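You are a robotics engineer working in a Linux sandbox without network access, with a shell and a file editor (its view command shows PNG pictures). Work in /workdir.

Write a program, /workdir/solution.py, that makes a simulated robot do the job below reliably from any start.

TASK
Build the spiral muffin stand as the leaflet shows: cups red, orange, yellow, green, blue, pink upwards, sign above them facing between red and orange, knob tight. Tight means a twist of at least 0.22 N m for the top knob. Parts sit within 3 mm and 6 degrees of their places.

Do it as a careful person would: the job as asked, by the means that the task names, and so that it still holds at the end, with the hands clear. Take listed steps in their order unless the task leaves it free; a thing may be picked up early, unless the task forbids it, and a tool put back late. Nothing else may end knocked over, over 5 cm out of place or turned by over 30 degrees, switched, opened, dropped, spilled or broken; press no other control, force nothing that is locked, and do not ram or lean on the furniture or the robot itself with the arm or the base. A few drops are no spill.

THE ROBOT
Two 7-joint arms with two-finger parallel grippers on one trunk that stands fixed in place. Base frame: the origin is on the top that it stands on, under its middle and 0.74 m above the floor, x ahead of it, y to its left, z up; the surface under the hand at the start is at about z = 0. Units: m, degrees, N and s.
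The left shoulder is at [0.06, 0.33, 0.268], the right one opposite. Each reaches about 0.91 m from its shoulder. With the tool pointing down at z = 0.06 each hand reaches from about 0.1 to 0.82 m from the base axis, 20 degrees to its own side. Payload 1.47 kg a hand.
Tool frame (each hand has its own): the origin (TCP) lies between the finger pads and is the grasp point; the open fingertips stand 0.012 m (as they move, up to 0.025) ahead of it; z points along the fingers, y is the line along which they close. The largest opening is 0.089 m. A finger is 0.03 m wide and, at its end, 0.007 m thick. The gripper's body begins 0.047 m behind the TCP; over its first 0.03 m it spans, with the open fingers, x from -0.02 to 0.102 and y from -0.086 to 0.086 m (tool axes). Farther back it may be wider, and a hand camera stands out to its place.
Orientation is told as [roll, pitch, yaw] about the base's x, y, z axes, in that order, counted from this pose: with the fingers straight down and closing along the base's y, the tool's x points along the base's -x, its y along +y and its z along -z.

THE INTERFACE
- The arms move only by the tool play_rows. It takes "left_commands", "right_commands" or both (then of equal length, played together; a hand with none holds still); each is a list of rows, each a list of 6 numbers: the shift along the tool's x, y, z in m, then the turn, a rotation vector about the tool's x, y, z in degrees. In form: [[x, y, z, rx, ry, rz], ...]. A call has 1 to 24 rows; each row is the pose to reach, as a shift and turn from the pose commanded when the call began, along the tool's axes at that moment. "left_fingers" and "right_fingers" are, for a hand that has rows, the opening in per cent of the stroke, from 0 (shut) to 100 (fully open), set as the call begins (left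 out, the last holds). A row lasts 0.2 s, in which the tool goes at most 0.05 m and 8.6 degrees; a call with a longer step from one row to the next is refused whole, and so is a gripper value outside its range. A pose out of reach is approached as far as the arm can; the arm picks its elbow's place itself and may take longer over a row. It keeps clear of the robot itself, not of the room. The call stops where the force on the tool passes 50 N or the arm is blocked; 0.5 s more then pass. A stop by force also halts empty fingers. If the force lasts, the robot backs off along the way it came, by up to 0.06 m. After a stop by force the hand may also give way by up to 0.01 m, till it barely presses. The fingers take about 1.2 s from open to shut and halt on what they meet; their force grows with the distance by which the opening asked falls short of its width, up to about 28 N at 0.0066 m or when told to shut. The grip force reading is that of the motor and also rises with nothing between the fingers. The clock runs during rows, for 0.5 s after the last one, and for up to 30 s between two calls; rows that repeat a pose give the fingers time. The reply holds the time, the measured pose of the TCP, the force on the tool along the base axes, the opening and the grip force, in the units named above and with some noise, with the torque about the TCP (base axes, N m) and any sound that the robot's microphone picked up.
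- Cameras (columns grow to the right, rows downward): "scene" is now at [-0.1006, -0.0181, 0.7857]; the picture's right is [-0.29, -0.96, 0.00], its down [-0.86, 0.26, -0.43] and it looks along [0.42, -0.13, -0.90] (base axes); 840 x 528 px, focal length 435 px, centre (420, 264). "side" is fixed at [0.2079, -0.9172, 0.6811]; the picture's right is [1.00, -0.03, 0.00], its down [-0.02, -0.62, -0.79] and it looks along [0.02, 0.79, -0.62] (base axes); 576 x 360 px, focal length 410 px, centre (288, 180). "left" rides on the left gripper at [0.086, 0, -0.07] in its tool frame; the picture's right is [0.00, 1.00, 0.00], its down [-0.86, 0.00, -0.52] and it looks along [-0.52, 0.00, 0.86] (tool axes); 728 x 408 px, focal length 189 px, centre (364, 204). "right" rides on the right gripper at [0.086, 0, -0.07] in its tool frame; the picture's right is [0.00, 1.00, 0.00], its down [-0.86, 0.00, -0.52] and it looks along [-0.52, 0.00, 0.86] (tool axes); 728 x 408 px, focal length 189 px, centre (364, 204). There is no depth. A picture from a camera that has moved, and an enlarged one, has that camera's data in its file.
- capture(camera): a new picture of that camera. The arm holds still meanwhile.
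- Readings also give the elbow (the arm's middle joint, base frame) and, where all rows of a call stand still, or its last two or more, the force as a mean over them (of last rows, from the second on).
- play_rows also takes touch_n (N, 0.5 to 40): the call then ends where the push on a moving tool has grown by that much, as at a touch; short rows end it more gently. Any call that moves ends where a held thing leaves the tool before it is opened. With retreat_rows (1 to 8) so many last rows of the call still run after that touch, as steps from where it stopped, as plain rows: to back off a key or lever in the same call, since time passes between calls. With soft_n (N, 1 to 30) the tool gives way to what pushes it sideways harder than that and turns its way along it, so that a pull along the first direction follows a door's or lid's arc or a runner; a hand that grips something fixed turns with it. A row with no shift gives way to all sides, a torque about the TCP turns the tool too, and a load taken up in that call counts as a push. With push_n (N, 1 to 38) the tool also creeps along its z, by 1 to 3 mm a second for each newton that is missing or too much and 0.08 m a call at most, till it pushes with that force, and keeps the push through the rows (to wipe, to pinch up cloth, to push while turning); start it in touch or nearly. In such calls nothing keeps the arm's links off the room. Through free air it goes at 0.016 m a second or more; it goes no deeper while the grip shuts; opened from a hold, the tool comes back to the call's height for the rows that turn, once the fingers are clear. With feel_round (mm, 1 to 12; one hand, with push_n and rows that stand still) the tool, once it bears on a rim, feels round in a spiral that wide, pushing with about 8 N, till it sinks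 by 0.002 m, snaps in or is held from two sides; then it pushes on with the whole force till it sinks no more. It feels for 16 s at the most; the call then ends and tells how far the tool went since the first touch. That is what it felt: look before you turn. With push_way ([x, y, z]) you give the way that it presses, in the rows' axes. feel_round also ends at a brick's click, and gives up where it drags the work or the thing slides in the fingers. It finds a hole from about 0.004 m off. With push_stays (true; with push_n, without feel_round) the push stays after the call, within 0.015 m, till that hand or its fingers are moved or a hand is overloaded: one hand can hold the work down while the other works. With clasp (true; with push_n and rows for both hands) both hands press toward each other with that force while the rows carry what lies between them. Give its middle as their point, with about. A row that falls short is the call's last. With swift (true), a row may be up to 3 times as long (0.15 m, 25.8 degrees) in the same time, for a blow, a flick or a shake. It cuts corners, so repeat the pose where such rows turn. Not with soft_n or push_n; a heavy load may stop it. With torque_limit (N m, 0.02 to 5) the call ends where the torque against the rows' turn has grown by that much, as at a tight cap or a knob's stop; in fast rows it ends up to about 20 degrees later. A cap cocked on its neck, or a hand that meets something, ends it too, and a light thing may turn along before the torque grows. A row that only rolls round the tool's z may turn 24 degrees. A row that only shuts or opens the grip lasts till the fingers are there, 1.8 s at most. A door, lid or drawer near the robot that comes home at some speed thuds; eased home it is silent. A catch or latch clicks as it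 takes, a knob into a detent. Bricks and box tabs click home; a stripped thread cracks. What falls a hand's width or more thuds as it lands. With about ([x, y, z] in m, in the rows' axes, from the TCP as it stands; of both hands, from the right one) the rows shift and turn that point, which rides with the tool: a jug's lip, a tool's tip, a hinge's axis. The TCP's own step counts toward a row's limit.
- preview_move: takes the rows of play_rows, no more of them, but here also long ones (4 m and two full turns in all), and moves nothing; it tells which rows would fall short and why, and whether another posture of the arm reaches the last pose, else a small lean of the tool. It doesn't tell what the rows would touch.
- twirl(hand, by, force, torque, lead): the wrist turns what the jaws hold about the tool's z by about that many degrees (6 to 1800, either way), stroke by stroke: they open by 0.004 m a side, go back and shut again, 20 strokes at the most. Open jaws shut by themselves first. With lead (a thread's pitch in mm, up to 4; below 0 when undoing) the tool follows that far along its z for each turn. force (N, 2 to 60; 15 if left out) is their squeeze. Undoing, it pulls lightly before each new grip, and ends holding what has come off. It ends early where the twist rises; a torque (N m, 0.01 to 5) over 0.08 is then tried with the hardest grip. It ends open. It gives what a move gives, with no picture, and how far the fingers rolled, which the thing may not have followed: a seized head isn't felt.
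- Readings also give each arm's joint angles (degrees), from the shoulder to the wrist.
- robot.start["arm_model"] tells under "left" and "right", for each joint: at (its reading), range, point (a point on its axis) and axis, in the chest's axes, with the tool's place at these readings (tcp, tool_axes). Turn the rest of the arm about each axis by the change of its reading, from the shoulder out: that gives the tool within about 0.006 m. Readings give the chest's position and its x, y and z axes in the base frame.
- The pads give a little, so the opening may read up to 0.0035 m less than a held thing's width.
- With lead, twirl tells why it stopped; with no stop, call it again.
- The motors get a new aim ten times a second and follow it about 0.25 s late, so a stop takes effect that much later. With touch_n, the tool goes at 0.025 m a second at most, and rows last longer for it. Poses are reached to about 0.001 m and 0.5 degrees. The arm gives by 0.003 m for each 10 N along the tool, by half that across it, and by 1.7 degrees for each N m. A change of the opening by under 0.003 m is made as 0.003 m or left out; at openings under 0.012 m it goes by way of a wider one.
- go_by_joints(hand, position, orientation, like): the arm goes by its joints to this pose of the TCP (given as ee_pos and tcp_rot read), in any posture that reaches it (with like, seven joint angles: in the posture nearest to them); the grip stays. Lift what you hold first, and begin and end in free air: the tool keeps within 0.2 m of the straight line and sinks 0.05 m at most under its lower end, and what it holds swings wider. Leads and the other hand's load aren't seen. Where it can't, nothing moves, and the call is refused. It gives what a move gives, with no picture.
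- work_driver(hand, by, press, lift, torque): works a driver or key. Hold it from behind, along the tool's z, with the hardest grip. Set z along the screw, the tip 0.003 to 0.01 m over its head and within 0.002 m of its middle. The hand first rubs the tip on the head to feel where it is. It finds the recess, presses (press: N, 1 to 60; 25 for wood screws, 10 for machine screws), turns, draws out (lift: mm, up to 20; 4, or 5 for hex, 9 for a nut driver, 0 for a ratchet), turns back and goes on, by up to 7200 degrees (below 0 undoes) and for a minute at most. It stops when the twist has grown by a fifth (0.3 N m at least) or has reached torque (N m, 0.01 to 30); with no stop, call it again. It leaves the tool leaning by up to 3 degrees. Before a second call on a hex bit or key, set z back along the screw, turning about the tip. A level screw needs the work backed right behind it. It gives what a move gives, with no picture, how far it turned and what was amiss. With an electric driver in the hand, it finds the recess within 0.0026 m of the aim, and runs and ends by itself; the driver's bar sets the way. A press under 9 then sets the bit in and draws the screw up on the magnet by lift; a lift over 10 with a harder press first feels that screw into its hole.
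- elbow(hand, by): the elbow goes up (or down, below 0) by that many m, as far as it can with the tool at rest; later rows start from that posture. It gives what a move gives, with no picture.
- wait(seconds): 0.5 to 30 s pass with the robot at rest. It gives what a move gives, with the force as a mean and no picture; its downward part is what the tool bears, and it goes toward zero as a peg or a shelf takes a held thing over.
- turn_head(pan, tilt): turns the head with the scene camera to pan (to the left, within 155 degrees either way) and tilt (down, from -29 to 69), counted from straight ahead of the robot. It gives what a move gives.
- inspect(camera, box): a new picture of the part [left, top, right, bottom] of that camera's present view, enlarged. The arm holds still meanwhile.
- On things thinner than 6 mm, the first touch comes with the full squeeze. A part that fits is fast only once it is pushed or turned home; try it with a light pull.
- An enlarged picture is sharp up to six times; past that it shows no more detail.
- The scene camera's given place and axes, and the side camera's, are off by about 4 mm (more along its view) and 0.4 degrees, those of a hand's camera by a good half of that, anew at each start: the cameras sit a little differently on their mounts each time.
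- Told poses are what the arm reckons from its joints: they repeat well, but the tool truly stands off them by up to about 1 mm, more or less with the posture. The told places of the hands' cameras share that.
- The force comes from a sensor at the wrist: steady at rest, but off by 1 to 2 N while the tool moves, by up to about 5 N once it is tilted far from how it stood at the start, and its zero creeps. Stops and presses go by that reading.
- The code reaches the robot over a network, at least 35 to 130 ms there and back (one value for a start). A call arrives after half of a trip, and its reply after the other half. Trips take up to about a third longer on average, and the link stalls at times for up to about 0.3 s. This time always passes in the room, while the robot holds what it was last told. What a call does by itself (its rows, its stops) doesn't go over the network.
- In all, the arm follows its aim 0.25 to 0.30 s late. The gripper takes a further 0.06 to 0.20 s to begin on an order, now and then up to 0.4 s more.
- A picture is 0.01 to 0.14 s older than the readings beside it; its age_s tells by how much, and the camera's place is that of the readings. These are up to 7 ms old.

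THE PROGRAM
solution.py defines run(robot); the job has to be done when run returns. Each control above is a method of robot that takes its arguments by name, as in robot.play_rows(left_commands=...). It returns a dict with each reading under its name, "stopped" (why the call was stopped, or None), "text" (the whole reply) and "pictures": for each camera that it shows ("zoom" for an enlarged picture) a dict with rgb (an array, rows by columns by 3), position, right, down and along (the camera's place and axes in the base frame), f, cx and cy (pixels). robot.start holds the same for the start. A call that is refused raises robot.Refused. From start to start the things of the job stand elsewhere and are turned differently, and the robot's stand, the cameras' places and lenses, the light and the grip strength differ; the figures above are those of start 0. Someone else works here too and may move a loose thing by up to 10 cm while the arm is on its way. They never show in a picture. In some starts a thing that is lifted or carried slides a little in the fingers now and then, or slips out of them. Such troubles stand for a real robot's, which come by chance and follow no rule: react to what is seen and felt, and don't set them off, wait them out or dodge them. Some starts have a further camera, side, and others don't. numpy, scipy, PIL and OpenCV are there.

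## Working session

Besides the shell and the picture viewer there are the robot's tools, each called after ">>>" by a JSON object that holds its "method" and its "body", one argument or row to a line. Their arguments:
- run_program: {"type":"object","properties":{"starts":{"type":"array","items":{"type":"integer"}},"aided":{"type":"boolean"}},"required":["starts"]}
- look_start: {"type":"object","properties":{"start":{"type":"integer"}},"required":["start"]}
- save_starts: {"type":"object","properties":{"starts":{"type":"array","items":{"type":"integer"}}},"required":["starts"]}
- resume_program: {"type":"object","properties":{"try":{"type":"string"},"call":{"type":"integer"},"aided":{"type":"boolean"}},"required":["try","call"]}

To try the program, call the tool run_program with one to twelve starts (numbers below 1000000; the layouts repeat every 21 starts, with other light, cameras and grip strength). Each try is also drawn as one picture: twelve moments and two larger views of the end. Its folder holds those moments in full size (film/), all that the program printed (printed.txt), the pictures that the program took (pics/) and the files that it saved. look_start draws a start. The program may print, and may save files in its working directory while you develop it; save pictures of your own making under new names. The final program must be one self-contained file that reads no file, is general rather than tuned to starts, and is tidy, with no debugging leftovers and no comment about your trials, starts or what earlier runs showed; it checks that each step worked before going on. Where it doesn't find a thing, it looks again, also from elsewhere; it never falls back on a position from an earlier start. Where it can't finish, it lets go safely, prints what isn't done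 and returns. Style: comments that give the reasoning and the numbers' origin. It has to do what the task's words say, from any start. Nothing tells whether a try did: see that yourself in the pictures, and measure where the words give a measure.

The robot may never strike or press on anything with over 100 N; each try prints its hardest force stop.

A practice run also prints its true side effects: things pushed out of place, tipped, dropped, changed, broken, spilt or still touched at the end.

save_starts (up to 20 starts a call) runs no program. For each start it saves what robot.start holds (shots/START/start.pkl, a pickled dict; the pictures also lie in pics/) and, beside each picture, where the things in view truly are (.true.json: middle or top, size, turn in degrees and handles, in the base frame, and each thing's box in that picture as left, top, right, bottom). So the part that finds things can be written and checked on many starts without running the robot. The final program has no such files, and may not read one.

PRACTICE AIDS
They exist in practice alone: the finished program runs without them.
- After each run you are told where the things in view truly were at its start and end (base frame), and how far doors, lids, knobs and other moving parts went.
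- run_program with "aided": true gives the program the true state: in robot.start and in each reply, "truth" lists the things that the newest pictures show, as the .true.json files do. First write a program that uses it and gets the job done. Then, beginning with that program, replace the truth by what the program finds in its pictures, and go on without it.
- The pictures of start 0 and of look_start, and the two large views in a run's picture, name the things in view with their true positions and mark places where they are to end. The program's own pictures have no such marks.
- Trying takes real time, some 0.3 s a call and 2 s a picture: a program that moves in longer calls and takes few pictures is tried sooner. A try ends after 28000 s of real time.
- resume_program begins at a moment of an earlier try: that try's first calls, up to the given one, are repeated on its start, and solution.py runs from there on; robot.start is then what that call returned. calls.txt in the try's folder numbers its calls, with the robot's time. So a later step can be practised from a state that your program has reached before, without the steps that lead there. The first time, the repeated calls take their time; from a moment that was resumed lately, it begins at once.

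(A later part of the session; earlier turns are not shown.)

View /tmp/a.png

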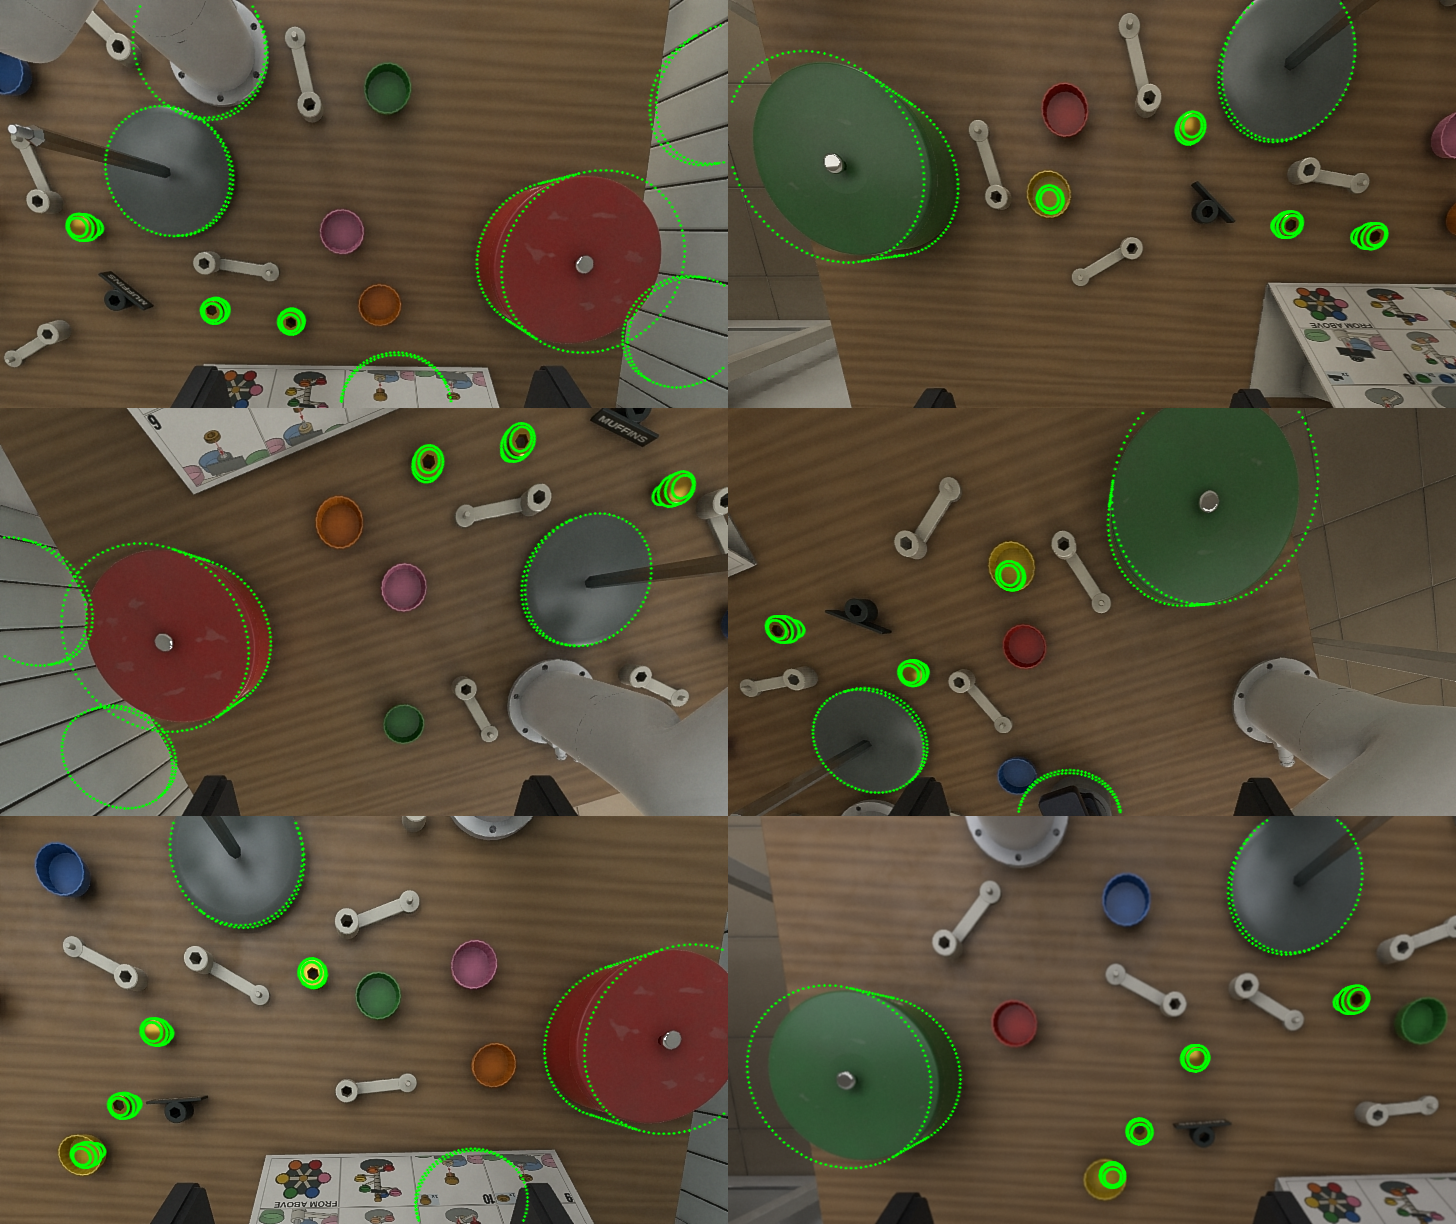

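```bash
cd /workdir && ls -la . src dev runs | head -120 && wc -l src/*.py
```

```text
.:
total 76
drwxr-xr-x  8 agent agent  4096 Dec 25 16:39 .
drwxr-xr-x 22 root  root   4096 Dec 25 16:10 ..
drwxr-xr-x  2 agent agent  4096 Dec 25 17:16 dev
-rw-r--r--  1 agent agent   693 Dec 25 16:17 mont.py
drwxr-xr-x  2 agent agent  4096 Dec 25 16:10 pics
drwxr-xr-x 26 agent agent  4096 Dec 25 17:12 runs
drwxr-xr-x 22 agent agent  4096 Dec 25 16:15 shots
-rw-r--r--  1 agent agent 39136 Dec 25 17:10 solution.py
drwxr-xr-x  2 agent agent  4096 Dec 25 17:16 src
drwxr-xr-x  3 agent agent  4096 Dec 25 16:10 start0

dev:
total 132
drwxr-xr-x 2 agent agent 4096 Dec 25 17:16 .
drwxr-xr-x 8 agent agent 4096 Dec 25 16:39 ..
-rw-r--r-- 1 agent agent  705 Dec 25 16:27 caps.py
-rw-r--r-- 1 agent agent  685 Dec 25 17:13 data.py
-rw-r--r-- 1 agent agent 3527 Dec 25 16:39 dims.py
-rw-r--r-- 1 agent agent 1616 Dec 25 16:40 dims2.py
-rw-r--r-- 1 agent agent 1387 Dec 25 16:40 dims_head.py
-rw-r--r-- 1 agent agent 1586 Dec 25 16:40 dims_tail.py
-rw-r--r-- 1 agent agent  942 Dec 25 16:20 e1.py
-rw-r--r-- 1 agent agent 1665 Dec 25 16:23 e2.py
-rw-r--r-- 1 agent agent 1102 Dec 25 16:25 e3.py
-rw-r--r-- 1 agent agent 1128 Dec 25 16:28 e4.py
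-rw-r--r-- 1 agent agent 1520 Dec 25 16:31 e5.py
-rw-r--r-- 1 agent agent 1560 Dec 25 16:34 e6.py
-rw-r--r-- 1 agent agent 1785 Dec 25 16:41 e7.py
-rw-r--r-- 1 agent agent 1896 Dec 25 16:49 e8.py
-rw-r--r-- 1 agent agent 2483 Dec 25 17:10 e9.py
-rw-r--r-- 1 agent agent  790 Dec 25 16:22 kin0.py
-rw-r--r-- 1 agent agent 2711 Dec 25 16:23 kin1.py
-rw-r--r-- 1 agent agent 1424 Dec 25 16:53 lay.py
-rw-r--r-- 1 agent agent 4543 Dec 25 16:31 lib0.py
-rw-r--r-- 1 agent agent 2126 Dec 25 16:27 ov.py
-rw-r--r-- 1 agent agent  986 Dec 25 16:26 ov2.py
-rw-r--r-- 1 agent agent  939 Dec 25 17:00 rect.py
-rw-r--r-- 1 agent agent  558 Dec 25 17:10 showshots.py
-rw-r--r-- 1 agent agent  668 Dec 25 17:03 t1.py
-rw-r--r-- 1 agent agent 2309 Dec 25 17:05 t2.py
-rw-r--r-- 1 agent agent 2055 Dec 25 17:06 t3.py
-rw-r--r-- 1 agent agent 2037 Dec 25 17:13 t4.py
-rw-r--r-- 1 agent agent  760 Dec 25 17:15 t5.py
-rw-r--r-- 1 agent agent 1085 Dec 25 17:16 t6.py
-rw-r--r-- 1 agent agent 2712 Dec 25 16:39 vis0.py

runs:
total 104
drwxr-xr-x 26 agent agent 4096 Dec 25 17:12 .
drwxr-xr-x  8 agent agent 4096 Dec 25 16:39 ..
drwxr-xr-x  4 agent agent 4096 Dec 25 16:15 002_start0
drwxr-xr-x  4 agent agent 4096 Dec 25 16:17 003_start0
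drwxr-xr-x  4 agent agent 4096 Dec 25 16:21 004_start0
drwxr-xr-x  4 agent agent 4096 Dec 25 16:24 005_start18
drwxr-xr-x  4 agent agent 4096 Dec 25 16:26 006_start18
drwxr-xr-x  4 agent agent 4096 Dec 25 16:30 007_start18
drwxr-xr-x  4 agent agent 4096 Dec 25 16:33 008_start18
drwxr-xr-x  4 agent agent 4096 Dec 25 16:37 009_start18
drwxr-xr-x  4 agent agent 4096 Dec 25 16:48 010_start18
drwxr-xr-x  4 agent agent 4096 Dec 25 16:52 011_start18
drwxr-xr-x  4 agent agent 4096 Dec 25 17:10 012_start22
drwxr-xr-x  4 agent agent 4096 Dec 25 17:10 012_start33
drwxr-xr-x  4 agent agent 4096 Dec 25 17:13 013_start105
drwxr-xr-x  4 agent agent 4096 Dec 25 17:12 013_start107
drwxr-xr-x  4 agent agent 4096 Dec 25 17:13 013_start108
drwxr-xr-x  4 agent agent 4096 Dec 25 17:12 013_start109
drwxr-xr-x  4 agent agent 4096 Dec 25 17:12 013_start111
drwxr-xr-x  4 agent agent 4096 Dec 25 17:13 013_start112
drwxr-xr-x  4 agent agent 4096 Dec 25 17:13 013_start113
drwxr-xr-x  4 agent agent 4096 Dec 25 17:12 013_start114
drwxr-xr-x  4 agent agent 4096 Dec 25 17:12 013_start115
drwxr-xr-x  4 agent agent 4096 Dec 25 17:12 013_start119
drwxr-xr-x  4 agent agent 4096 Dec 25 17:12 013_start121
drwxr-xr-x  4 agent agent 4096 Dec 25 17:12 013_start124

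src:
total 72
drwxr-xr-x 2 agent agent  4096 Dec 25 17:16 .
drwxr-xr-x 8 agent agent  4096 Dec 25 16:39 ..
-rw-r--r-- 1 agent agent  2182 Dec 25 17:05 a_base.py
-rw-r--r-- 1 agent agent  4453 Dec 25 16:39 b_shape.py
-rw-r--r-- 1 agent agent  5902 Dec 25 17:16 c_parts.py
-rw-r--r-- 1 agent agent  7429 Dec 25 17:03 d_arm.py
-rw-r--r-- 1 agent agent 11635 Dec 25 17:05 e_room.py
-rw-r--r-- 1 agent agent  6185 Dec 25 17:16 f_view.py
-rw-r--r-- 1 agent agent  5397 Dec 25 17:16 f_yfind.py
-rw-r--r-- 1 agent agent  4551 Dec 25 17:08 g_rig.py
   79 src/a_base.py
   91 src/b_shape.py
  115 src/c_parts.py
  118 src/d_arm.py
  201 src/e_room.py
  104 src/f_view.py
   91 src/f_yfind.py
   85 src/g_rig.py
  884 total
```

```bash
cd /workdir && cat src/a_base.py src/b_shape.py src/c_parts.py
```

```text
import functools
import itertools
from dataclasses import dataclass

import cv2
import numpy as np
from scipy import ndimage
from scipy.sparse.csgraph import dijkstra
from scipy.spatial import ConvexHull
from scipy.spatial.transform import Rotation

# ---------------------------------------------------------------------------------------------
# Poses: 4 x 4 matrices in metres; angles are degrees unless a name or docstring says otherwise.
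# ---------------------------------------------------------------------------------------------
HANDS = ("left", "right")
TOOL_DOWN = np.diag([-1.0, 1.0, -1.0])  # the tool's axes at roll = pitch = yaw = 0
UP = np.array([0.0, 0.0, 1.0])


def pose_of(position=(0, 0, 0), axes=np.eye(3)):
    pose = np.eye(4)
    pose[:3, :3], pose[:3, 3] = axes, position
    return pose


def turn(axis, angle):
    return Rotation.from_euler(axis, angle, degrees=True).as_matrix()


def upright(x, y, z, yaw):
    return pose_of((x, y, z), turn("z", yaw))


def nudge(change):
    """The pose for a shift (first three numbers) and a rotation vector (last three)."""
    return pose_of(change[:3], Rotation.from_rotvec(change[3:6], degrees=True).as_matrix())


def change_of(pose):
    return np.r_[pose[:3, 3], Rotation.from_matrix(pose[:3, :3]).as_rotvec(degrees=True)]


def shifted(pose, shift):
    return pose_of(pose[:3, 3] + shift, pose[:3, :3])


def inverse(pose):
    return pose_of(-pose[:3, 3] @ pose[:3, :3], pose[:3, :3].T)


def apply(pose, points):
    return np.asarray(points) @ pose[:3, :3].T + pose[:3, 3]


def yaw_of(pose):
    return np.degrees(np.arctan2(pose[1, 0] - pose[0, 1], pose[0, 0] + pose[1, 1]))


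def lean_of(pose):
    return np.degrees(np.arccos(np.clip(pose[2, 2], -1, 1)))


def wrap(angle, period=360.0):
    return (angle + period / 2) % period - period / 2


def heading(angle):
    angle = np.radians(angle)
    return np.stack([np.cos(angle), np.sin(angle), np.zeros_like(angle)], -1)


def unit(vectors):
    return vectors / np.maximum(np.linalg.norm(vectors, axis=-1, keepdims=True), 1e-12)


def apart(a, b):
    """The level distance between two poses."""
    return np.linalg.norm(a[:2, 3] - b[:2, 3])


# ---------------------------------------------------------------------------------------------
# Shapes: the edges that a camera can see of a thing, and the convex solids that hide them.
# ---------------------------------------------------------------------------------------------
class Shape:
    """A thing in its own frame, built from convex solids. Sizes are given in millimetres."""

    def __init__(self, spacing=1.5):
        self.spacing = spacing
        self.points, self.tangents = np.empty((0, 3)), np.empty((0, 3))
        self.solids, self.cones, self.corners = [], [], []

    def _add_edge(self, points, tangents):
        self.points = np.r_[self.points, points / 1000]
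        self.tangents = np.r_[self.tangents, unit(tangents)]

    def _add_solid(self, corners):
        planes = np.unique(ConvexHull(corners / 1000).equations.round(7), axis=0)
        planes[:, 3] += 0.00012  # a little smaller, so that a solid does not hide its own edges
        self.solids.append(planes)
        self.corners.append(corners / 1000)

    def line(self, a, b):
        count = int(np.linalg.norm(b - a) / self.spacing)
        share = (np.arange(count)[:, None] + 0.5) / max(count, 1)
        self._add_edge(a + share * (b - a), np.tile(b - a, (count, 1)))
        return self

    def outline(self, corners):
        for a, b in zip(corners, np.roll(corners, 1, 0)):
            self.line(a, b)
        return self

    def circle(self, radius, z, x=0.0):
        angles = np.linspace(0, 360, int(2 * np.pi * radius / self.spacing), endpoint=False)
        self._add_edge(heading(angles) * radius + (x, 0, z), heading(angles + 90))
        return self

    def turned(self, profile, x=0.0):
        """A convex solid of revolution from its (radius, height) corners, lowest first."""
        ring = heading(np.arange(0, 360, 15.0))
        self._add_solid(np.concatenate([ring * radius + (x, 0, z) for radius, z in profile]))
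        for radius, z in profile:
            self.circle(radius, z, x)
        self.cones += [np.r_[x, low, high] / 1000 for low, high in zip(profile, profile[1:])]
        return self

    def prism(self, low, high):
        self._add_solid(np.r_[low, high])
        for a, b in zip(low, high):
            self.line(a, b)
        return self.outline(low).outline(high)

    def box(self, xs, ys, zs):
        plan = [(xs[0], ys[0]), (xs[1], ys[0]), (xs[1], ys[1]), (xs[0], ys[1])]
        return self.prism(*(np.c_[plan, np.full(4, float(z))] for z in zs))

    def hides(self, points, eye):
        """Which points lie behind or inside this thing, seen from the eye (own frame)."""
        hidden = np.zeros(len(points), bool)
        for planes in self.solids:
            start = points @ planes[:, :3].T + planes[:, 3]
            slope = eye @ planes[:, :3].T + planes[:, 3] - start
            crossing = -start / np.where(np.abs(slope) < 1e-12, 1e-12, slope)
            enters = np.where(slope < 0, crossing, 0).max(1).clip(0)
            hidden |= enters < np.where(slope >= 0, crossing, 1).min(1).clip(None, 1)
        return hidden

    def edges(self, eye):
        """Points and directions of the edges and round flanks that the eye sees (own frame)."""
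        points, tangents = [self.points], [self.tangents]
        for x, r0, z0, r1, z1 in self.cones:
            count = int(1000 * np.hypot(r1 - r0, z1 - z0) / self.spacing)
            reach = max(np.hypot(eye[0] - x, eye[1]), 1e-9)
            # The sight line grazes a cone where its radius, carried on to the eye's height,
            # is the eye's distance from the axis times the cosine of the angle between them.
            cosine = (r0 + (r1 - r0) * (eye[2] - z0) / (z1 - z0)) / reach
            for side in (-1, 1) if count and abs(cosine) < 1 else ():
                out = heading(np.degrees(np.arctan2(eye[1], eye[0] - x) + side * np.arccos(cosine)))
                a, b = out * r0 + (x, 0, z0), out * r1 + (x, 0, z1)
                points.append(a + (np.arange(count)[:, None] + 0.5) / count * (b - a))
                tangents.append(np.tile(unit(b - a), (count, 1)))
        points, tangents = np.concatenate(points), np.concatenate(tangents)
        seen = ~self.hides(points, eye)
        return points[seen], tangents[seen]


def hexagon(across_flats, z, yaw=0.0):
    """Corners of a hexagon with a flat facing along yaw."""
    return heading(np.arange(30, 390, 60.0) + yaw) * across_flats / np.sqrt(3) + (0, 0, z)



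# ---------------------------------------------------------------------------------------------
# The kit. Sizes were measured in enlarged pictures of the parts and between the fingers. A
# part's frame lies in the middle of its underside, with x along an arm or out of the sign's face.
# ---------------------------------------------------------------------------------------------
POST_FLATS, HOLE_FLATS = 14.0, 14.4  # mm across the flats: 0.2 mm and 3 degrees of play
POST_SHOULDER, POST_TIP = 0.223, 0.243  # where the full hexagon ends, and the stud on top of it
FOOT_TOP = 0.022
PEG_OUT, PEG_SEAT = 0.085, 0.0065  # a cup's place on its arm
COLOURS = ("red", "orange", "yellow", "green", "blue", "pink")


@dataclass(eq=False)
class Kind:
    shape: Shape
    bulk: list  # upright cylinders that enclose it: x, y, radius, height in mm
    height: float  # of the piece that the fingers hold
    width: float = 0.0  # between the fingers
    floor: float = 0.002  # the fingers stay this far over its underside
    period: float = 0.0  # the turn after which it looks the same; 0 if it is round
    middle: float = 0.0  # x of the middle between the fingers


def ring_shape(radius, height, chamfer, hole_yaw=0.0):
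    profile = [(radius, chamfer), (radius, height - chamfer), (radius - chamfer, height)]
    return Shape().turned(profile).outline(hexagon(HOLE_FLATS, height, hole_yaw))


def post_shape():
    shape = Shape().prism(hexagon(POST_FLATS, 22), hexagon(POST_FLATS, 223))
    shape.prism(hexagon(POST_FLATS, 223), hexagon(8.8, 229.3))
    return shape.turned([(4, 229.3), (4, 240), (3, 243)])


POST = Kind(post_shape(), [(0, 0, 8.1, 243)], POST_TIP, period=60)
FOOT = Kind(Shape(6).turned([(82, 0), (82, 11)]),
            [(0, 0, 82, 13), (0, 0, 65, 18), (0, 0, 40, 22)], FOOT_TOP)
THICK = Kind(ring_shape(18, 18, 0.9), [(0, 0, 18, 18)], 0.018, 0.036, period=60)
THIN = Kind(ring_shape(15, 8, 0.6), [(0, 0, 15, 8)], 0.008, 0.030, period=60)
ARM = Kind(ring_shape(15, 26, 0.6).box((12, 75), (-8, 8), (0, 5.8))
           .turned([(13, 0), (13, 7)], 85).turned([(3.8, 7), (2.9, 16)], 85),
           [(0, 0, 15, 26), (85, 0, 13, 7), (85, 0, 4, 16)] + [(x, 0, 9, 6) for x in range(20, 75, 12)],
           0.026, 0.030, floor=0.009, period=360)  # held above its bar, so from any side
SIGN = Kind(ring_shape(15, 26, 0.6, 30).box((14.5, 17.5), (-38, 38), (0, 26)),
            [(0, 0, 15, 26)] + [(16, y, 5, 26) for y in range(-36, 37, 12)],
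            0.026, 0.0325, floor=0.009, period=360, middle=0.00125)
CUP = Kind(Shape().turned([(13, 0), (13, 10)]).turned([(25.5, 10.5), (28.7, 28)]).circle(27.3, 28),
           [(0, 0, 29, 28)], 0.028, 0.0575, floor=0.010)
KNOB = Kind(Shape().turned([(11, 0), (11, 16.5)]).turned([(17, 16.5), (17, 27.5), (12, 31.5)]),
            [(0, 0, 17, 32)], 0.0275, 0.034, floor=0.014)
TIN = Kind(Shape(6).turned([(105, 0), (105, 100)]), [(0, 0, 107, 102), (0, 0, 14, 125)], 0.1)
KIT = {"foot": FOOT, "thick collar": THICK, "arm": ARM, "sign": SIGN, "thin collar": THIN, "knob": KNOB,
       **{colour + " cup": CUP for colour in COLOURS}, "red tin": TIN, "green tin": TIN}


@dataclass(eq=False)
class Part:
    name: str
    kind: Kind
    pose: np.ndarray

    def solids(self):
        """Its bulk as the planner's solids (see gap_to)."""
        bulk = np.array(self.kind.bulk) / 1000
        middles = apply(self.pose, bulk * (1, 1, 0, 0.5) @ np.eye(4)[:, [0, 1, 3]])
        sine = np.sin(np.radians(lean_of(self.pose)))
        radius, half = bulk[:, 2], bulk[:, 3] / 2
        return np.c_[middles, radius + half * sine, half + radius * sine, 0 * half]


# ---------------------------------------------------------------------------------------------
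# The gripper, in its tool frame, from the robot's data and from side views.
# ---------------------------------------------------------------------------------------------
STROKE = 0.0887
PAD_HALF = 0.016


def tip_ahead(opening):
    """How far the fingertips stand ahead of the TCP: they swing on 55 mm links as they shut."""
    return np.sqrt(0.055 ** 2 - (0.0355 - (STROKE - opening) / 2) ** 2) - 0.030


@functools.cache
def hand_boxes(opening):
    """The hand as boxes (x, y and z ranges in mm): body, block, camera, strut, plug, flange, fingers."""
    boxes = [((-20, 29), (-50, 50), (-80, -48)), ((-37, 37), (-50, 50), (-152, -80)),
             ((-56, -32), (-16, 16), (-120, -83)), ((72, 108), (-13, 13), (-100, -66)),
             ((37, 80), (-8, 8), (-130, -95)), ((-15, 15), (-55, 55), (-175, -152)), ((-38, 38), (-38, 38), (-240, -152))]
    pad, tip = 500 * opening, 1000 * tip_ahead(opening)
    for thick, back, front in ((7, 9, 0), (14, 36, 9), (34, 60, 36), (44, 110, 60)):
        for side in (-1, 1):
            boxes.append(((-16, 16), sorted((side * pad, side * (pad + thick))), (tip - back, tip - front)))
    return boxes


@functools.cache
def hand_balls(opening):
    """The hand as balls (x, y, z, radius) that fill its boxes and bulge a little towards the edges."""
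    balls = []
    for box in np.array(hand_boxes(opening)):
        radius = np.diff(box).min() / 2
        steps = [np.linspace(low + radius, high - radius, int(np.ceil((high - low) / radius / 1.4 - 0.5)))
                 for low, high in box]
        balls += [(*centre, radius + min(0.2 * radius, 3)) for centre in itertools.product(*steps)]
    return np.array(balls) / 1000


def grasp_of(kind, azimuth, tilt):
    """The tool's pose in a part's frame. The fingers lean by tilt towards azimuth, with the
    camera behind them. The part's top meets the pads' middle line, as deep as its floor allows."""
    axes = turn("z", azimuth) @ turn("y", -tilt) @ TOOL_DOWN
    tilt = np.radians(tilt)
    depth = (kind.height - kind.floor - PAD_HALF * abs(np.sin(tilt))) / np.cos(tilt)
    return pose_of((kind.middle, 0, kind.height) - axes[:, 2] * (tip_ahead(kind.width) - depth), axes)
```

```bash
cd /workdir && cat src/d_arm.py src/e_room.py
```

```text
# ---------------------------------------------------------------------------------------------
# The arms: where their links are, and which joint angles reach a pose.
# ---------------------------------------------------------------------------------------------
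# Capsules round the right arm's links as pictures show them: the joint that carries it (from 0),
# its two ends from that joint with the arm upright, and its radius, in mm. The left is mirrored.
CAPSULES = [
    (0, (0, 0, -250), (0, 0, 0), 47), (0, (0, 0, 0), (0, 100, 0), 48),
    (1, (0, 100, 0), (0, 100, 110), 45), (1, (0, 100, 110), (0, 0, 110), 47), (1, (0, 0, 110), (0, 0, 200), 47),
    (2, (0, 0, -90), (52, 0, 0), 48), (2, (52, 0, 0), (52, -90, 0), 44),
    (3, (0, -90, 0), (-78, -90, 80), 40), (3, (-78, -90, 80), (-78, 0, 80), 44), (3, (-78, 0, 80), (-78, 0, 180), 44),
    (4, (0, 0, -160), (0, 0, -130), 42), (4, (0, 0, -130), (0, -70, -60), 35),
    (4, (0, -70, -60), (0, -70, 0), 36), (4, (0, -70, 0), (0, 0, 0), 40),
    (5, (0, 0, 0), (-76, 0, 0), 42), (5, (-76, 0, -10), (-76, 0, 0), 40)]


def balls_along(a, b, radius):
    """A capsule as balls, three quarters of their radius apart (metres from millimetres)."""
    count = int(np.ceil(np.linalg.norm(np.subtract(b, a)) / (0.75 * radius))) + 1
    return np.c_[np.linspace(a, b, count), np.full(count, radius)] / 1000


def turns_about(axis, angles):
    """Rotation matrices about one unit axis, for an array of angles."""
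    cross = np.cross(np.eye(3), axis)
    angles = np.radians(angles)[..., None, None]
    return np.eye(3) + np.sin(angles) * cross + (1 - np.cos(angles)) * (cross @ cross)


class Arm:
    def __init__(self, model, chest):
        # Turn the told chain back, joint by joint, to the upright arm at which all readings are 0.
        points, axes = np.array(model["point"]) + chest, unit(np.array(model["axis"]))
        tcp, tool = np.array(model["tcp"]) + chest, np.array(model["tool_axes"]).T
        for i, reading in enumerate(model["at"]):
            back = turns_about(axes[i], -reading)
            points[i + 1:] = (points[i + 1:] - points[i]) @ back.T + points[i]
            axes[i + 1:] = axes[i + 1:] @ back.T
            tcp, tool = back @ (tcp - points[i]) + points[i], back @ tool
        self.shoulder, self.axes, self.tool = points[0], axes.round(), tool.round()
        self.offsets = np.diff(np.r_[points, [tcp]], axis=0) * (1, 0, 1)
        self.low, self.high = np.array(model["range"]).T
        self.hand = self.axes[0, 2]  # +1 for the right arm, -1 for its mirror image
        balls = [balls_along(a, b, radius) * (1, self.hand, 1, 1) for _, a, b, radius in CAPSULES]
        self.links = np.repeat([capsule[0] for capsule in CAPSULES], [len(b) for b in balls])
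        self.centres, self.radii = np.concatenate(balls)[:, :3], np.concatenate(balls)[:, 3]

    def frames(self, joints):
        """For rows of joint angles: the poses of the seven links and of the tool."""
        joints = np.atleast_2d(joints)
        frames = np.tile(np.eye(4), (len(joints), 8, 1, 1))
        axes, place = np.eye(3), self.shoulder
        for i in range(7):
            axes = axes @ turns_about(self.axes[i], joints[:, i])
            frames[:, i, :3, :3], frames[:, i, :3, 3] = axes, place
            place = place + axes @ self.offsets[i]
        frames[:, 7, :3, :3], frames[:, 7, :3, 3] = axes @ self.tool, place
        return frames

    def balls(self, frames):
        own = frames[:, self.links]
        return (own[..., :3, :3] @ self.centres[..., None])[..., 0] + own[..., :3, 3]

    def slack(self, joints):
        """Degrees to the nearest end of a joint's range, a stretched elbow or a straight wrist
        (where the arm loses a direction). The elbow's offsets make it stretched at 23 degrees."""
        ends = np.minimum(joints - self.low, self.high - joints).min(-1)
        return np.minimum(ends, np.minimum(joints[..., 3] - 35, np.abs(joints[..., 5]) + 5))

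    def postures(self, tools):
        """Joint angles that reach these tool poses, and the index of the pose for each.

        The spare joint is taken to be the last one. Its angle fixes the wrist point, whose
        distance from the shoulder fixes the elbow's angle; the arm then swivels about the line
        between them until the forearm is square to the wrist's axis (two ways)."""
        index, last, way = (grid.ravel() for grid in np.meshgrid(
            np.arange(len(tools)), np.arange(-165, 166, 5.0), (-1, 1), indexing="ij"))
        flange = tools[index, :3, :3] @ self.tool.T
        wrist = flange @ turns_about(self.axes[6], -last)
        line = tools[index, :3, 3] - flange @ self.offsets[6] - wrist @ self.offsets[5] - self.shoulder
        upper, fore = self.offsets[:3].sum(0), self.offsets[3:5].sum(0)
        cosine = ((line ** 2).sum(1) - upper @ upper - fore @ fore) / (2 * np.hypot(*upper[::2]) * np.hypot(*fore[::2]))
        elbow = np.degrees(np.arccos(cosine.clip(-1, 1)) + np.arctan2(*upper[::2]) - np.arctan2(*fore[::2]))
        bend = turns_about(self.axes[3], elbow)
        own = unit(upper + bend @ fore)
        own = np.stack([own, np.broadcast_to(self.axes[3], own.shape), np.cross(own, self.axes[3])], 2)
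        forearm = (bend[:, None, :, 2] @ own)[:, 0]
        line, hinge = unit(line), wrist[:, :, 1]
        along = (line * hinge).sum(1)
        swivel = -forearm[:, 0] * along / (forearm[:, 2] * np.sqrt(1 - along ** 2) + 1e-12)
        first = unit(hinge - along[:, None] * line)
        third = swivel[:, None] * first + (way * np.sqrt((1 - swivel ** 2).clip(0)))[:, None] * np.cross(line, first)
        found = (np.abs(cosine) < 1) & (np.abs(swivel) < 1)
        top = (np.stack([line, np.cross(third, line), third], 2) @ own.transpose(0, 2, 1))[found]
        rest = (top @ bend[found]).transpose(0, 2, 1) @ wrist[found]
        joints = np.degrees(np.c_[
            np.arctan2(top[:, 1, 2], top[:, 0, 2]), np.arccos(top[:, 2, 2].clip(-1, 1)),
            np.arctan2(top[:, 2, 1], -top[:, 2, 0]), np.radians(elbow[found]),
            np.arctan2(-rest[:, 0, 1], rest[:, 1, 1]), np.arctan2(-rest[:, 2, 0], rest[:, 2, 2])])
        joints = np.c_[joints * (self.hand, 1, self.hand, 1, self.hand, 1), last[found]]
        # The upper arm lies the same with the shoulder turned half round and bent the other way.
        joints = np.r_[joints, wrap(joints * (1, -1, 1, 1, 1, 1, 1) + (180, 0, 180, 0, 0, 0, 0))]
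        return joints, np.tile(index[found], 2)

    def follow(self, joints, tools):
        """The joint angles after rows to these nearby poses: the arm takes the least joint motion.
        A pose that is missed by 2 mm or more gives angles out of every range."""
        for _ in range(4):
            frames = self.frames(joints)
            axes = (frames[:, :7, :3, :3] @ self.axes[..., None])[..., 0]
            levers = frames[:, 7:, :3, 3] - frames[:, :7, :3, 3]
            rates = np.concatenate([np.cross(axes, levers), axes], 2)
            twist = Rotation.from_matrix(tools[:, :3, :3] @ frames[:, 7, :3, :3].transpose(0, 2, 1))
            miss = np.c_[tools[:, :3, 3] - frames[:, 7, :3, 3], twist.as_rotvec()]
            step = rates @ np.linalg.solve(rates.transpose(0, 2, 1) @ rates + 1e-5 * np.eye(6), miss[..., None])
            joints = joints + np.degrees(step[..., 0]).clip(-20, 20)
        return np.where(np.abs(miss).max(1, keepdims=True) < 0.002, joints, 360.0)


# ---------------------------------------------------------------------------------------------
# The room: the robot keeps clear of itself only, so every move is checked here first.
# ---------------------------------------------------------------------------------------------
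FAR = 0.04  # wider gaps are all the same to the planner
CELL, CORNER, CELLS = 0.01, np.array([-0.4, -1.2, 0.0]), (140, 240, 46)  # the map of clutter
TALLEST = 0.35  # the leaflet, 0.3 m high, is the tallest thing on the table


def gap_to(points, solids):
    """Distance to solids: upright cylinders (middle, radius, half height), padded by a sixth number."""
    offset = points - solids[..., :3]
    side = np.hypot(offset[..., 0], offset[..., 1]) - solids[..., 3]
    rise = np.abs(offset[..., 2]) - solids[..., 4]
    return np.hypot(side.clip(0), rise.clip(0)) + np.maximum(side, rise).clip(None, 0) - solids[..., 5]


def as_solids(centres, radii):
    return np.concatenate([centres, np.broadcast_to(np.c_[0 * radii, 0 * radii, radii], centres.shape)], -1)


def least_gap(centres, radii, solids):
    """For each row of balls, the least gap to the solids (one set for all rows, or one each)."""
    solids = np.broadcast_to(solids, (len(centres),) + solids.shape[-2:])
    middle = centres.mean(1, keepdims=True)
    spread = (np.linalg.norm(centres - middle, axis=2) + radii).max(1, keepdims=True)
    rows, near = np.nonzero(gap_to(middle, solids) < spread + FAR)
    gaps = np.full(len(centres), FAR)
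    for at in range(0, len(rows), 4000):
        row, solid = rows[at:at + 4000], near[at:at + 4000]
        np.minimum.at(gaps, row, (gap_to(centres[row], solids[row, solid, None]) - radii).min(1))
    return gaps


def carry(poses, points):
    """Points (one set, or one for each pose) carried by each of the poses."""
    return points @ poses[:, :3, :3].transpose(0, 2, 1) + poses[:, None, :3, 3]


# The trunk as pictures show it: pedestal, its foot, the plate on it, the mast, the head.
TRUNK = np.concatenate([balls_along((60, 0, 120), (-70, 0, 120), 26), balls_along((-20, 0, 120), (-180, 0, 750), 25),
                        balls_along((-180, 0, 790), (-110, 0, 790), 60)])
TRUNK = np.r_[as_solids(TRUNK[:, :3], TRUNK[:, 3]), [(0, 0, 0.06, 0.05, 0.06, 0), (0, 0, 0.005, 0.06, 0.005, 0)]]


class Room:
    def __init__(self, rig):
        self.rig, self.arms = rig, rig.arms
        self.parts = []  # all that is known to stand on the table or on the stand
        self.random = np.random.default_rng(0)
        plinths = [(*arm.shoulder[:2], 0.006, 0.063, 0.006, 0) for arm in self.arms.values()]
        sockets = [(arm.shoulder[0] - 0.065, arm.shoulder[1], 0.03, 0.03, 0.03, 0) for arm in self.arms.values()]
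        self.trunk = np.r_[TRUNK, plinths, sockets]
        self.set_clutter(np.zeros(CELLS[:2]))

    def set_clutter(self, heights):
        """Takes the heights of all that is no part of the job: tins, leaflet, walls."""
        self.heights = heights
        free = (np.arange(CELLS[2]) + 0.5) * CELL > heights[..., None]
        self.clutter = np.ones(CELLS) if free.all() else (ndimage.distance_transform_edt(free) - 0.5) * CELL

    def clutter_gap(self, centres, radii):
        cells = np.moveaxis((centres - CORNER) / CELL - 0.5, -1, 0)
        return (ndimage.map_coordinates(self.clutter, cells, order=1, mode="nearest") - radii).min(-1)

    def solids(self, spared=()):
        return np.concatenate([np.empty((0, 6))] + [part.solids() for part in self.parts if part not in spared])

    def body(self, hand):
        """That arm with its hand, as it stands, as solids."""
        arm, balls = self.arms[hand], hand_balls(self.rig.opening(hand))
        frames = arm.frames(self.rig.joints(hand))
        return np.r_[as_solids(arm.balls(frames)[0], arm.radii), as_solids(apply(frames[0, 7], balls[:, :3]), balls[:, 3])]

    def others(self, hand):
        """The robot without that arm."""
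        return np.r_[self.trunk, self.body(HANDS[hand == "left"])]

    def hand_gaps(self, hand, tools, opening, load, spared=(), rise=0.0):
        """Gaps of the hand and its load (points in the tool frame) to the room and to the rest of
        the robot, on the whole way straight up by rise."""
        sweep = np.array([0, 0, -rise / 2, 0, rise / 2, 0])
        solids, others = self.solids(spared) + sweep, self.others(hand) + sweep
        balls = hand_balls(opening)
        centres, radii = carry(tools, balls[:, :3]), balls[:, 3]
        room = np.minimum(least_gap(centres, radii, solids), self.clutter_gap(centres, radii))
        if load is not None:
            # A part may pass closer than the hand may: the kit leaves it little more room itself.
            points, column = carry(tools, load), np.r_[self.arms[hand].shoulder[:2], 0.15, 0.047, 0.16, 0]
            gap = least_gap(points, 0.0, np.r_[solids, others, [column + sweep]])
            room = np.minimum(room, np.minimum(gap, self.clutter_gap(points, 0.0)) + 0.005)
        return room, least_gap(centres, radii, others)

    def link_gaps(self, hand, joints, opening, load=None):
        """Gaps of the arm's links to the room and to the robot, the arm's own hand included."""
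        arm, solids, others = self.arms[hand], self.solids(), self.others(hand)
        frames = arm.frames(joints)
        centres = arm.balls(frames)
        own = as_solids(centres, arm.radii)
        swings = (arm.links > 0) | (arm.centres[:, 1] != 0)  # all but the column
        room = np.minimum(self.clutter_gap(centres[:, swings], arm.radii[swings]),
                          (centres[:, swings, 2] - arm.radii[swings]).min(1))
        robot = np.full(len(frames), FAR)
        for links, behind in (((0, 1), -1), ((2, 3), 0), ((4, 5), 1)):
            group = swings & np.isin(arm.links, links)
            balls = centres[:, group], arm.radii[group]
            room = np.minimum(room, least_gap(*balls, solids))
            robot = np.minimum(robot, least_gap(*balls, others))
            robot = np.minimum(robot, least_gap(*balls, own[:, arm.links <= behind]))
        balls = hand_balls(opening)
        off_wrist = own[:, (arm.links < 4) | (arm.centres[:, 2] < -0.09)]
        robot = np.minimum(robot, least_gap(carry(frames[:, 7], balls[:, :3]), balls[:, 3], off_wrist))
        if load is not None:
            room = np.minimum(room, least_gap(carry(frames[:, 7], load), -0.008, own[:, swings & (arm.links < 4)]))
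        return room, robot

    def posture_costs(self, hand, joints, opening, load=None):
        """Low for roomy postures, endless for those under the margins. The links keep 12 mm from
        the room, since the arm's posture is foreseen only to a degree or two."""
        room, robot = self.link_gaps(hand, joints, opening, load)
        slack = self.arms[hand].slack(joints)
        costs = 3 * np.exp(-room / 0.012) + 2 * np.exp(-robot / 0.012) + 2 * np.exp(-slack.clip(0) / 12)
        costs += 0.1 * ((joints[:, [0, 2, 4]] / (120, 90, 60)) ** 2).sum(1)  # an untwisted arm is preferred
        return np.where((room > 0.012) & (robot > 0.004) & (slack > 8), costs, np.inf)

    def visits(self, hand, goals, rise, opening, loads=None, spared=()):
        """For each tool pose: the cost of coming straight down to it from rise above, and the
        joint angles to begin with. The hand may touch the spared parts."""
        arm = self.arms[hand]
        room, robot = self.hand_gaps(hand, goals, opening, loads, spared, rise)
        hand_costs = 3 * np.exp(-room / 0.008) + 2 * np.exp(-robot / 0.012)
        fits = np.flatnonzero((room > 0.004) & (robot > 0.004))
        best, entries = np.full(len(goals), np.inf), np.zeros((len(goals), 7))
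        joints, index = arm.postures(goals[fits])
        usable = (arm.slack(joints) > 8) & (joints[:, 5] > 0) & (np.abs(joints[:, 0]) < 150)
        joints, index = joints[usable], fits[index[usable]]
        if not len(index):
            return best, entries
        costs = self.posture_costs(hand, joints, opening)
        order = np.lexsort((costs, index))
        rank = np.arange(len(order)) - np.searchsorted(index[order], index[order])
        keep = order[np.isin(rank, (0, 1, 3, 6)) & np.isfinite(costs[order])]  # a few unlike ones for each goal
        joints, index, costs = joints[keep], index[keep], costs[keep]
        for height in np.linspace(0, rise, int(np.ceil(rise / 0.045)) + 1)[1:] if len(keep) else ():
            joints = arm.follow(joints, goals[index] + pose_of((0, 0, height)) - np.eye(4))
            costs = np.maximum(costs, self.posture_costs(hand, joints, opening, None if loads is None else loads[index]))
        for i in np.argsort(-costs):
            best[index[i]], entries[index[i]] = costs[i] + hand_costs[index[i]], joints[i]
        return best, entries

    def route(self, hand, goal, load=None):
        """Joint angles between which the arm can go straight, from where it stands to the goal."""
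        arm, start, opening = self.arms[hand], self.rig.joints(hand), self.rig.opening(hand)
        levers = np.array([1.0, 1.0, 0.7, 0.7, 0.4, 0.5, 0.25])  # how far each joint swings the hand

        def gaps(joints):
            tools = arm.frames(joints)[:, 7]
            room, robot = np.minimum(self.hand_gaps(hand, tools, opening, load), self.link_gaps(hand, joints, opening, load))
            return np.c_[np.minimum(room, tools[:, 2, 3] - 0.04), robot, -0.04 * tools[:, 2, 2]]

        ends = np.array([start, goal])
        at_ends = gaps(ends) - 0.002

        def free(joints):
            """30 mm from the room and 12 mm from the robot, with the fingers pointing downwards;
            near an end that has less, the margin grows from there."""
            away = np.linalg.norm((joints[:, None] - ends) * levers, axis=2)
            margins = (at_ends + 0.0003 * away[..., None]).min(1).clip(None, (0.03, 0.012, 0.012))
            return (gaps(joints) > margins).all(1) & (np.minimum(joints - arm.low, arm.high - joints) > 0).all(1)

        # A lazy road map: the two ends, the same lifted, and more and more widely scattered postures.
        nodes, lifted, checked = ends, ends, {}
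        for _ in range(4):
            lifted = arm.follow(lifted, arm.frames(lifted)[:, 7] + pose_of((0, 0, 0.07)) - np.eye(4))
            nodes = np.r_[nodes, lifted[free(lifted)]]
        for scatter in (0, 10, 20, 30, 45, 60):
            pairs = nodes[self.random.integers(len(nodes), size=(2, 2 * scatter + 1))]
            new = pairs[0] + self.random.random((2 * scatter + 1, 1)) * (pairs[1] - pairs[0])
            new += self.random.normal(0, scatter, new.shape)
            nodes = np.r_[nodes, new[free(new)]]
            lengths = np.linalg.norm((nodes[:, None] - nodes) * levers, axis=2)
            weights = lengths + 10
            for edge in (edge for edge, passable in checked.items() if not passable):
                weights[edge] = weights[edge[::-1]] = np.inf
            for _ in range(150):
                before = dijkstra(weights, indices=1, return_predecessors=True)[1]
                if before[0] < 0:
                    break
                path = [0]
                while path[-1] != 1:
                    path.append(before[path[-1]])
                for edge in zip(path, path[1:]):
                    if edge not in checked:
                        checked[edge] = free(np.linspace(*nodes[list(edge)], int(lengths[edge] / 1.5) + 3)).all()
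                    if not checked[edge]:
                        weights[edge] = weights[edge[::-1]] = np.inf
                        break
                else:
                    return nodes[path]
        return None
```

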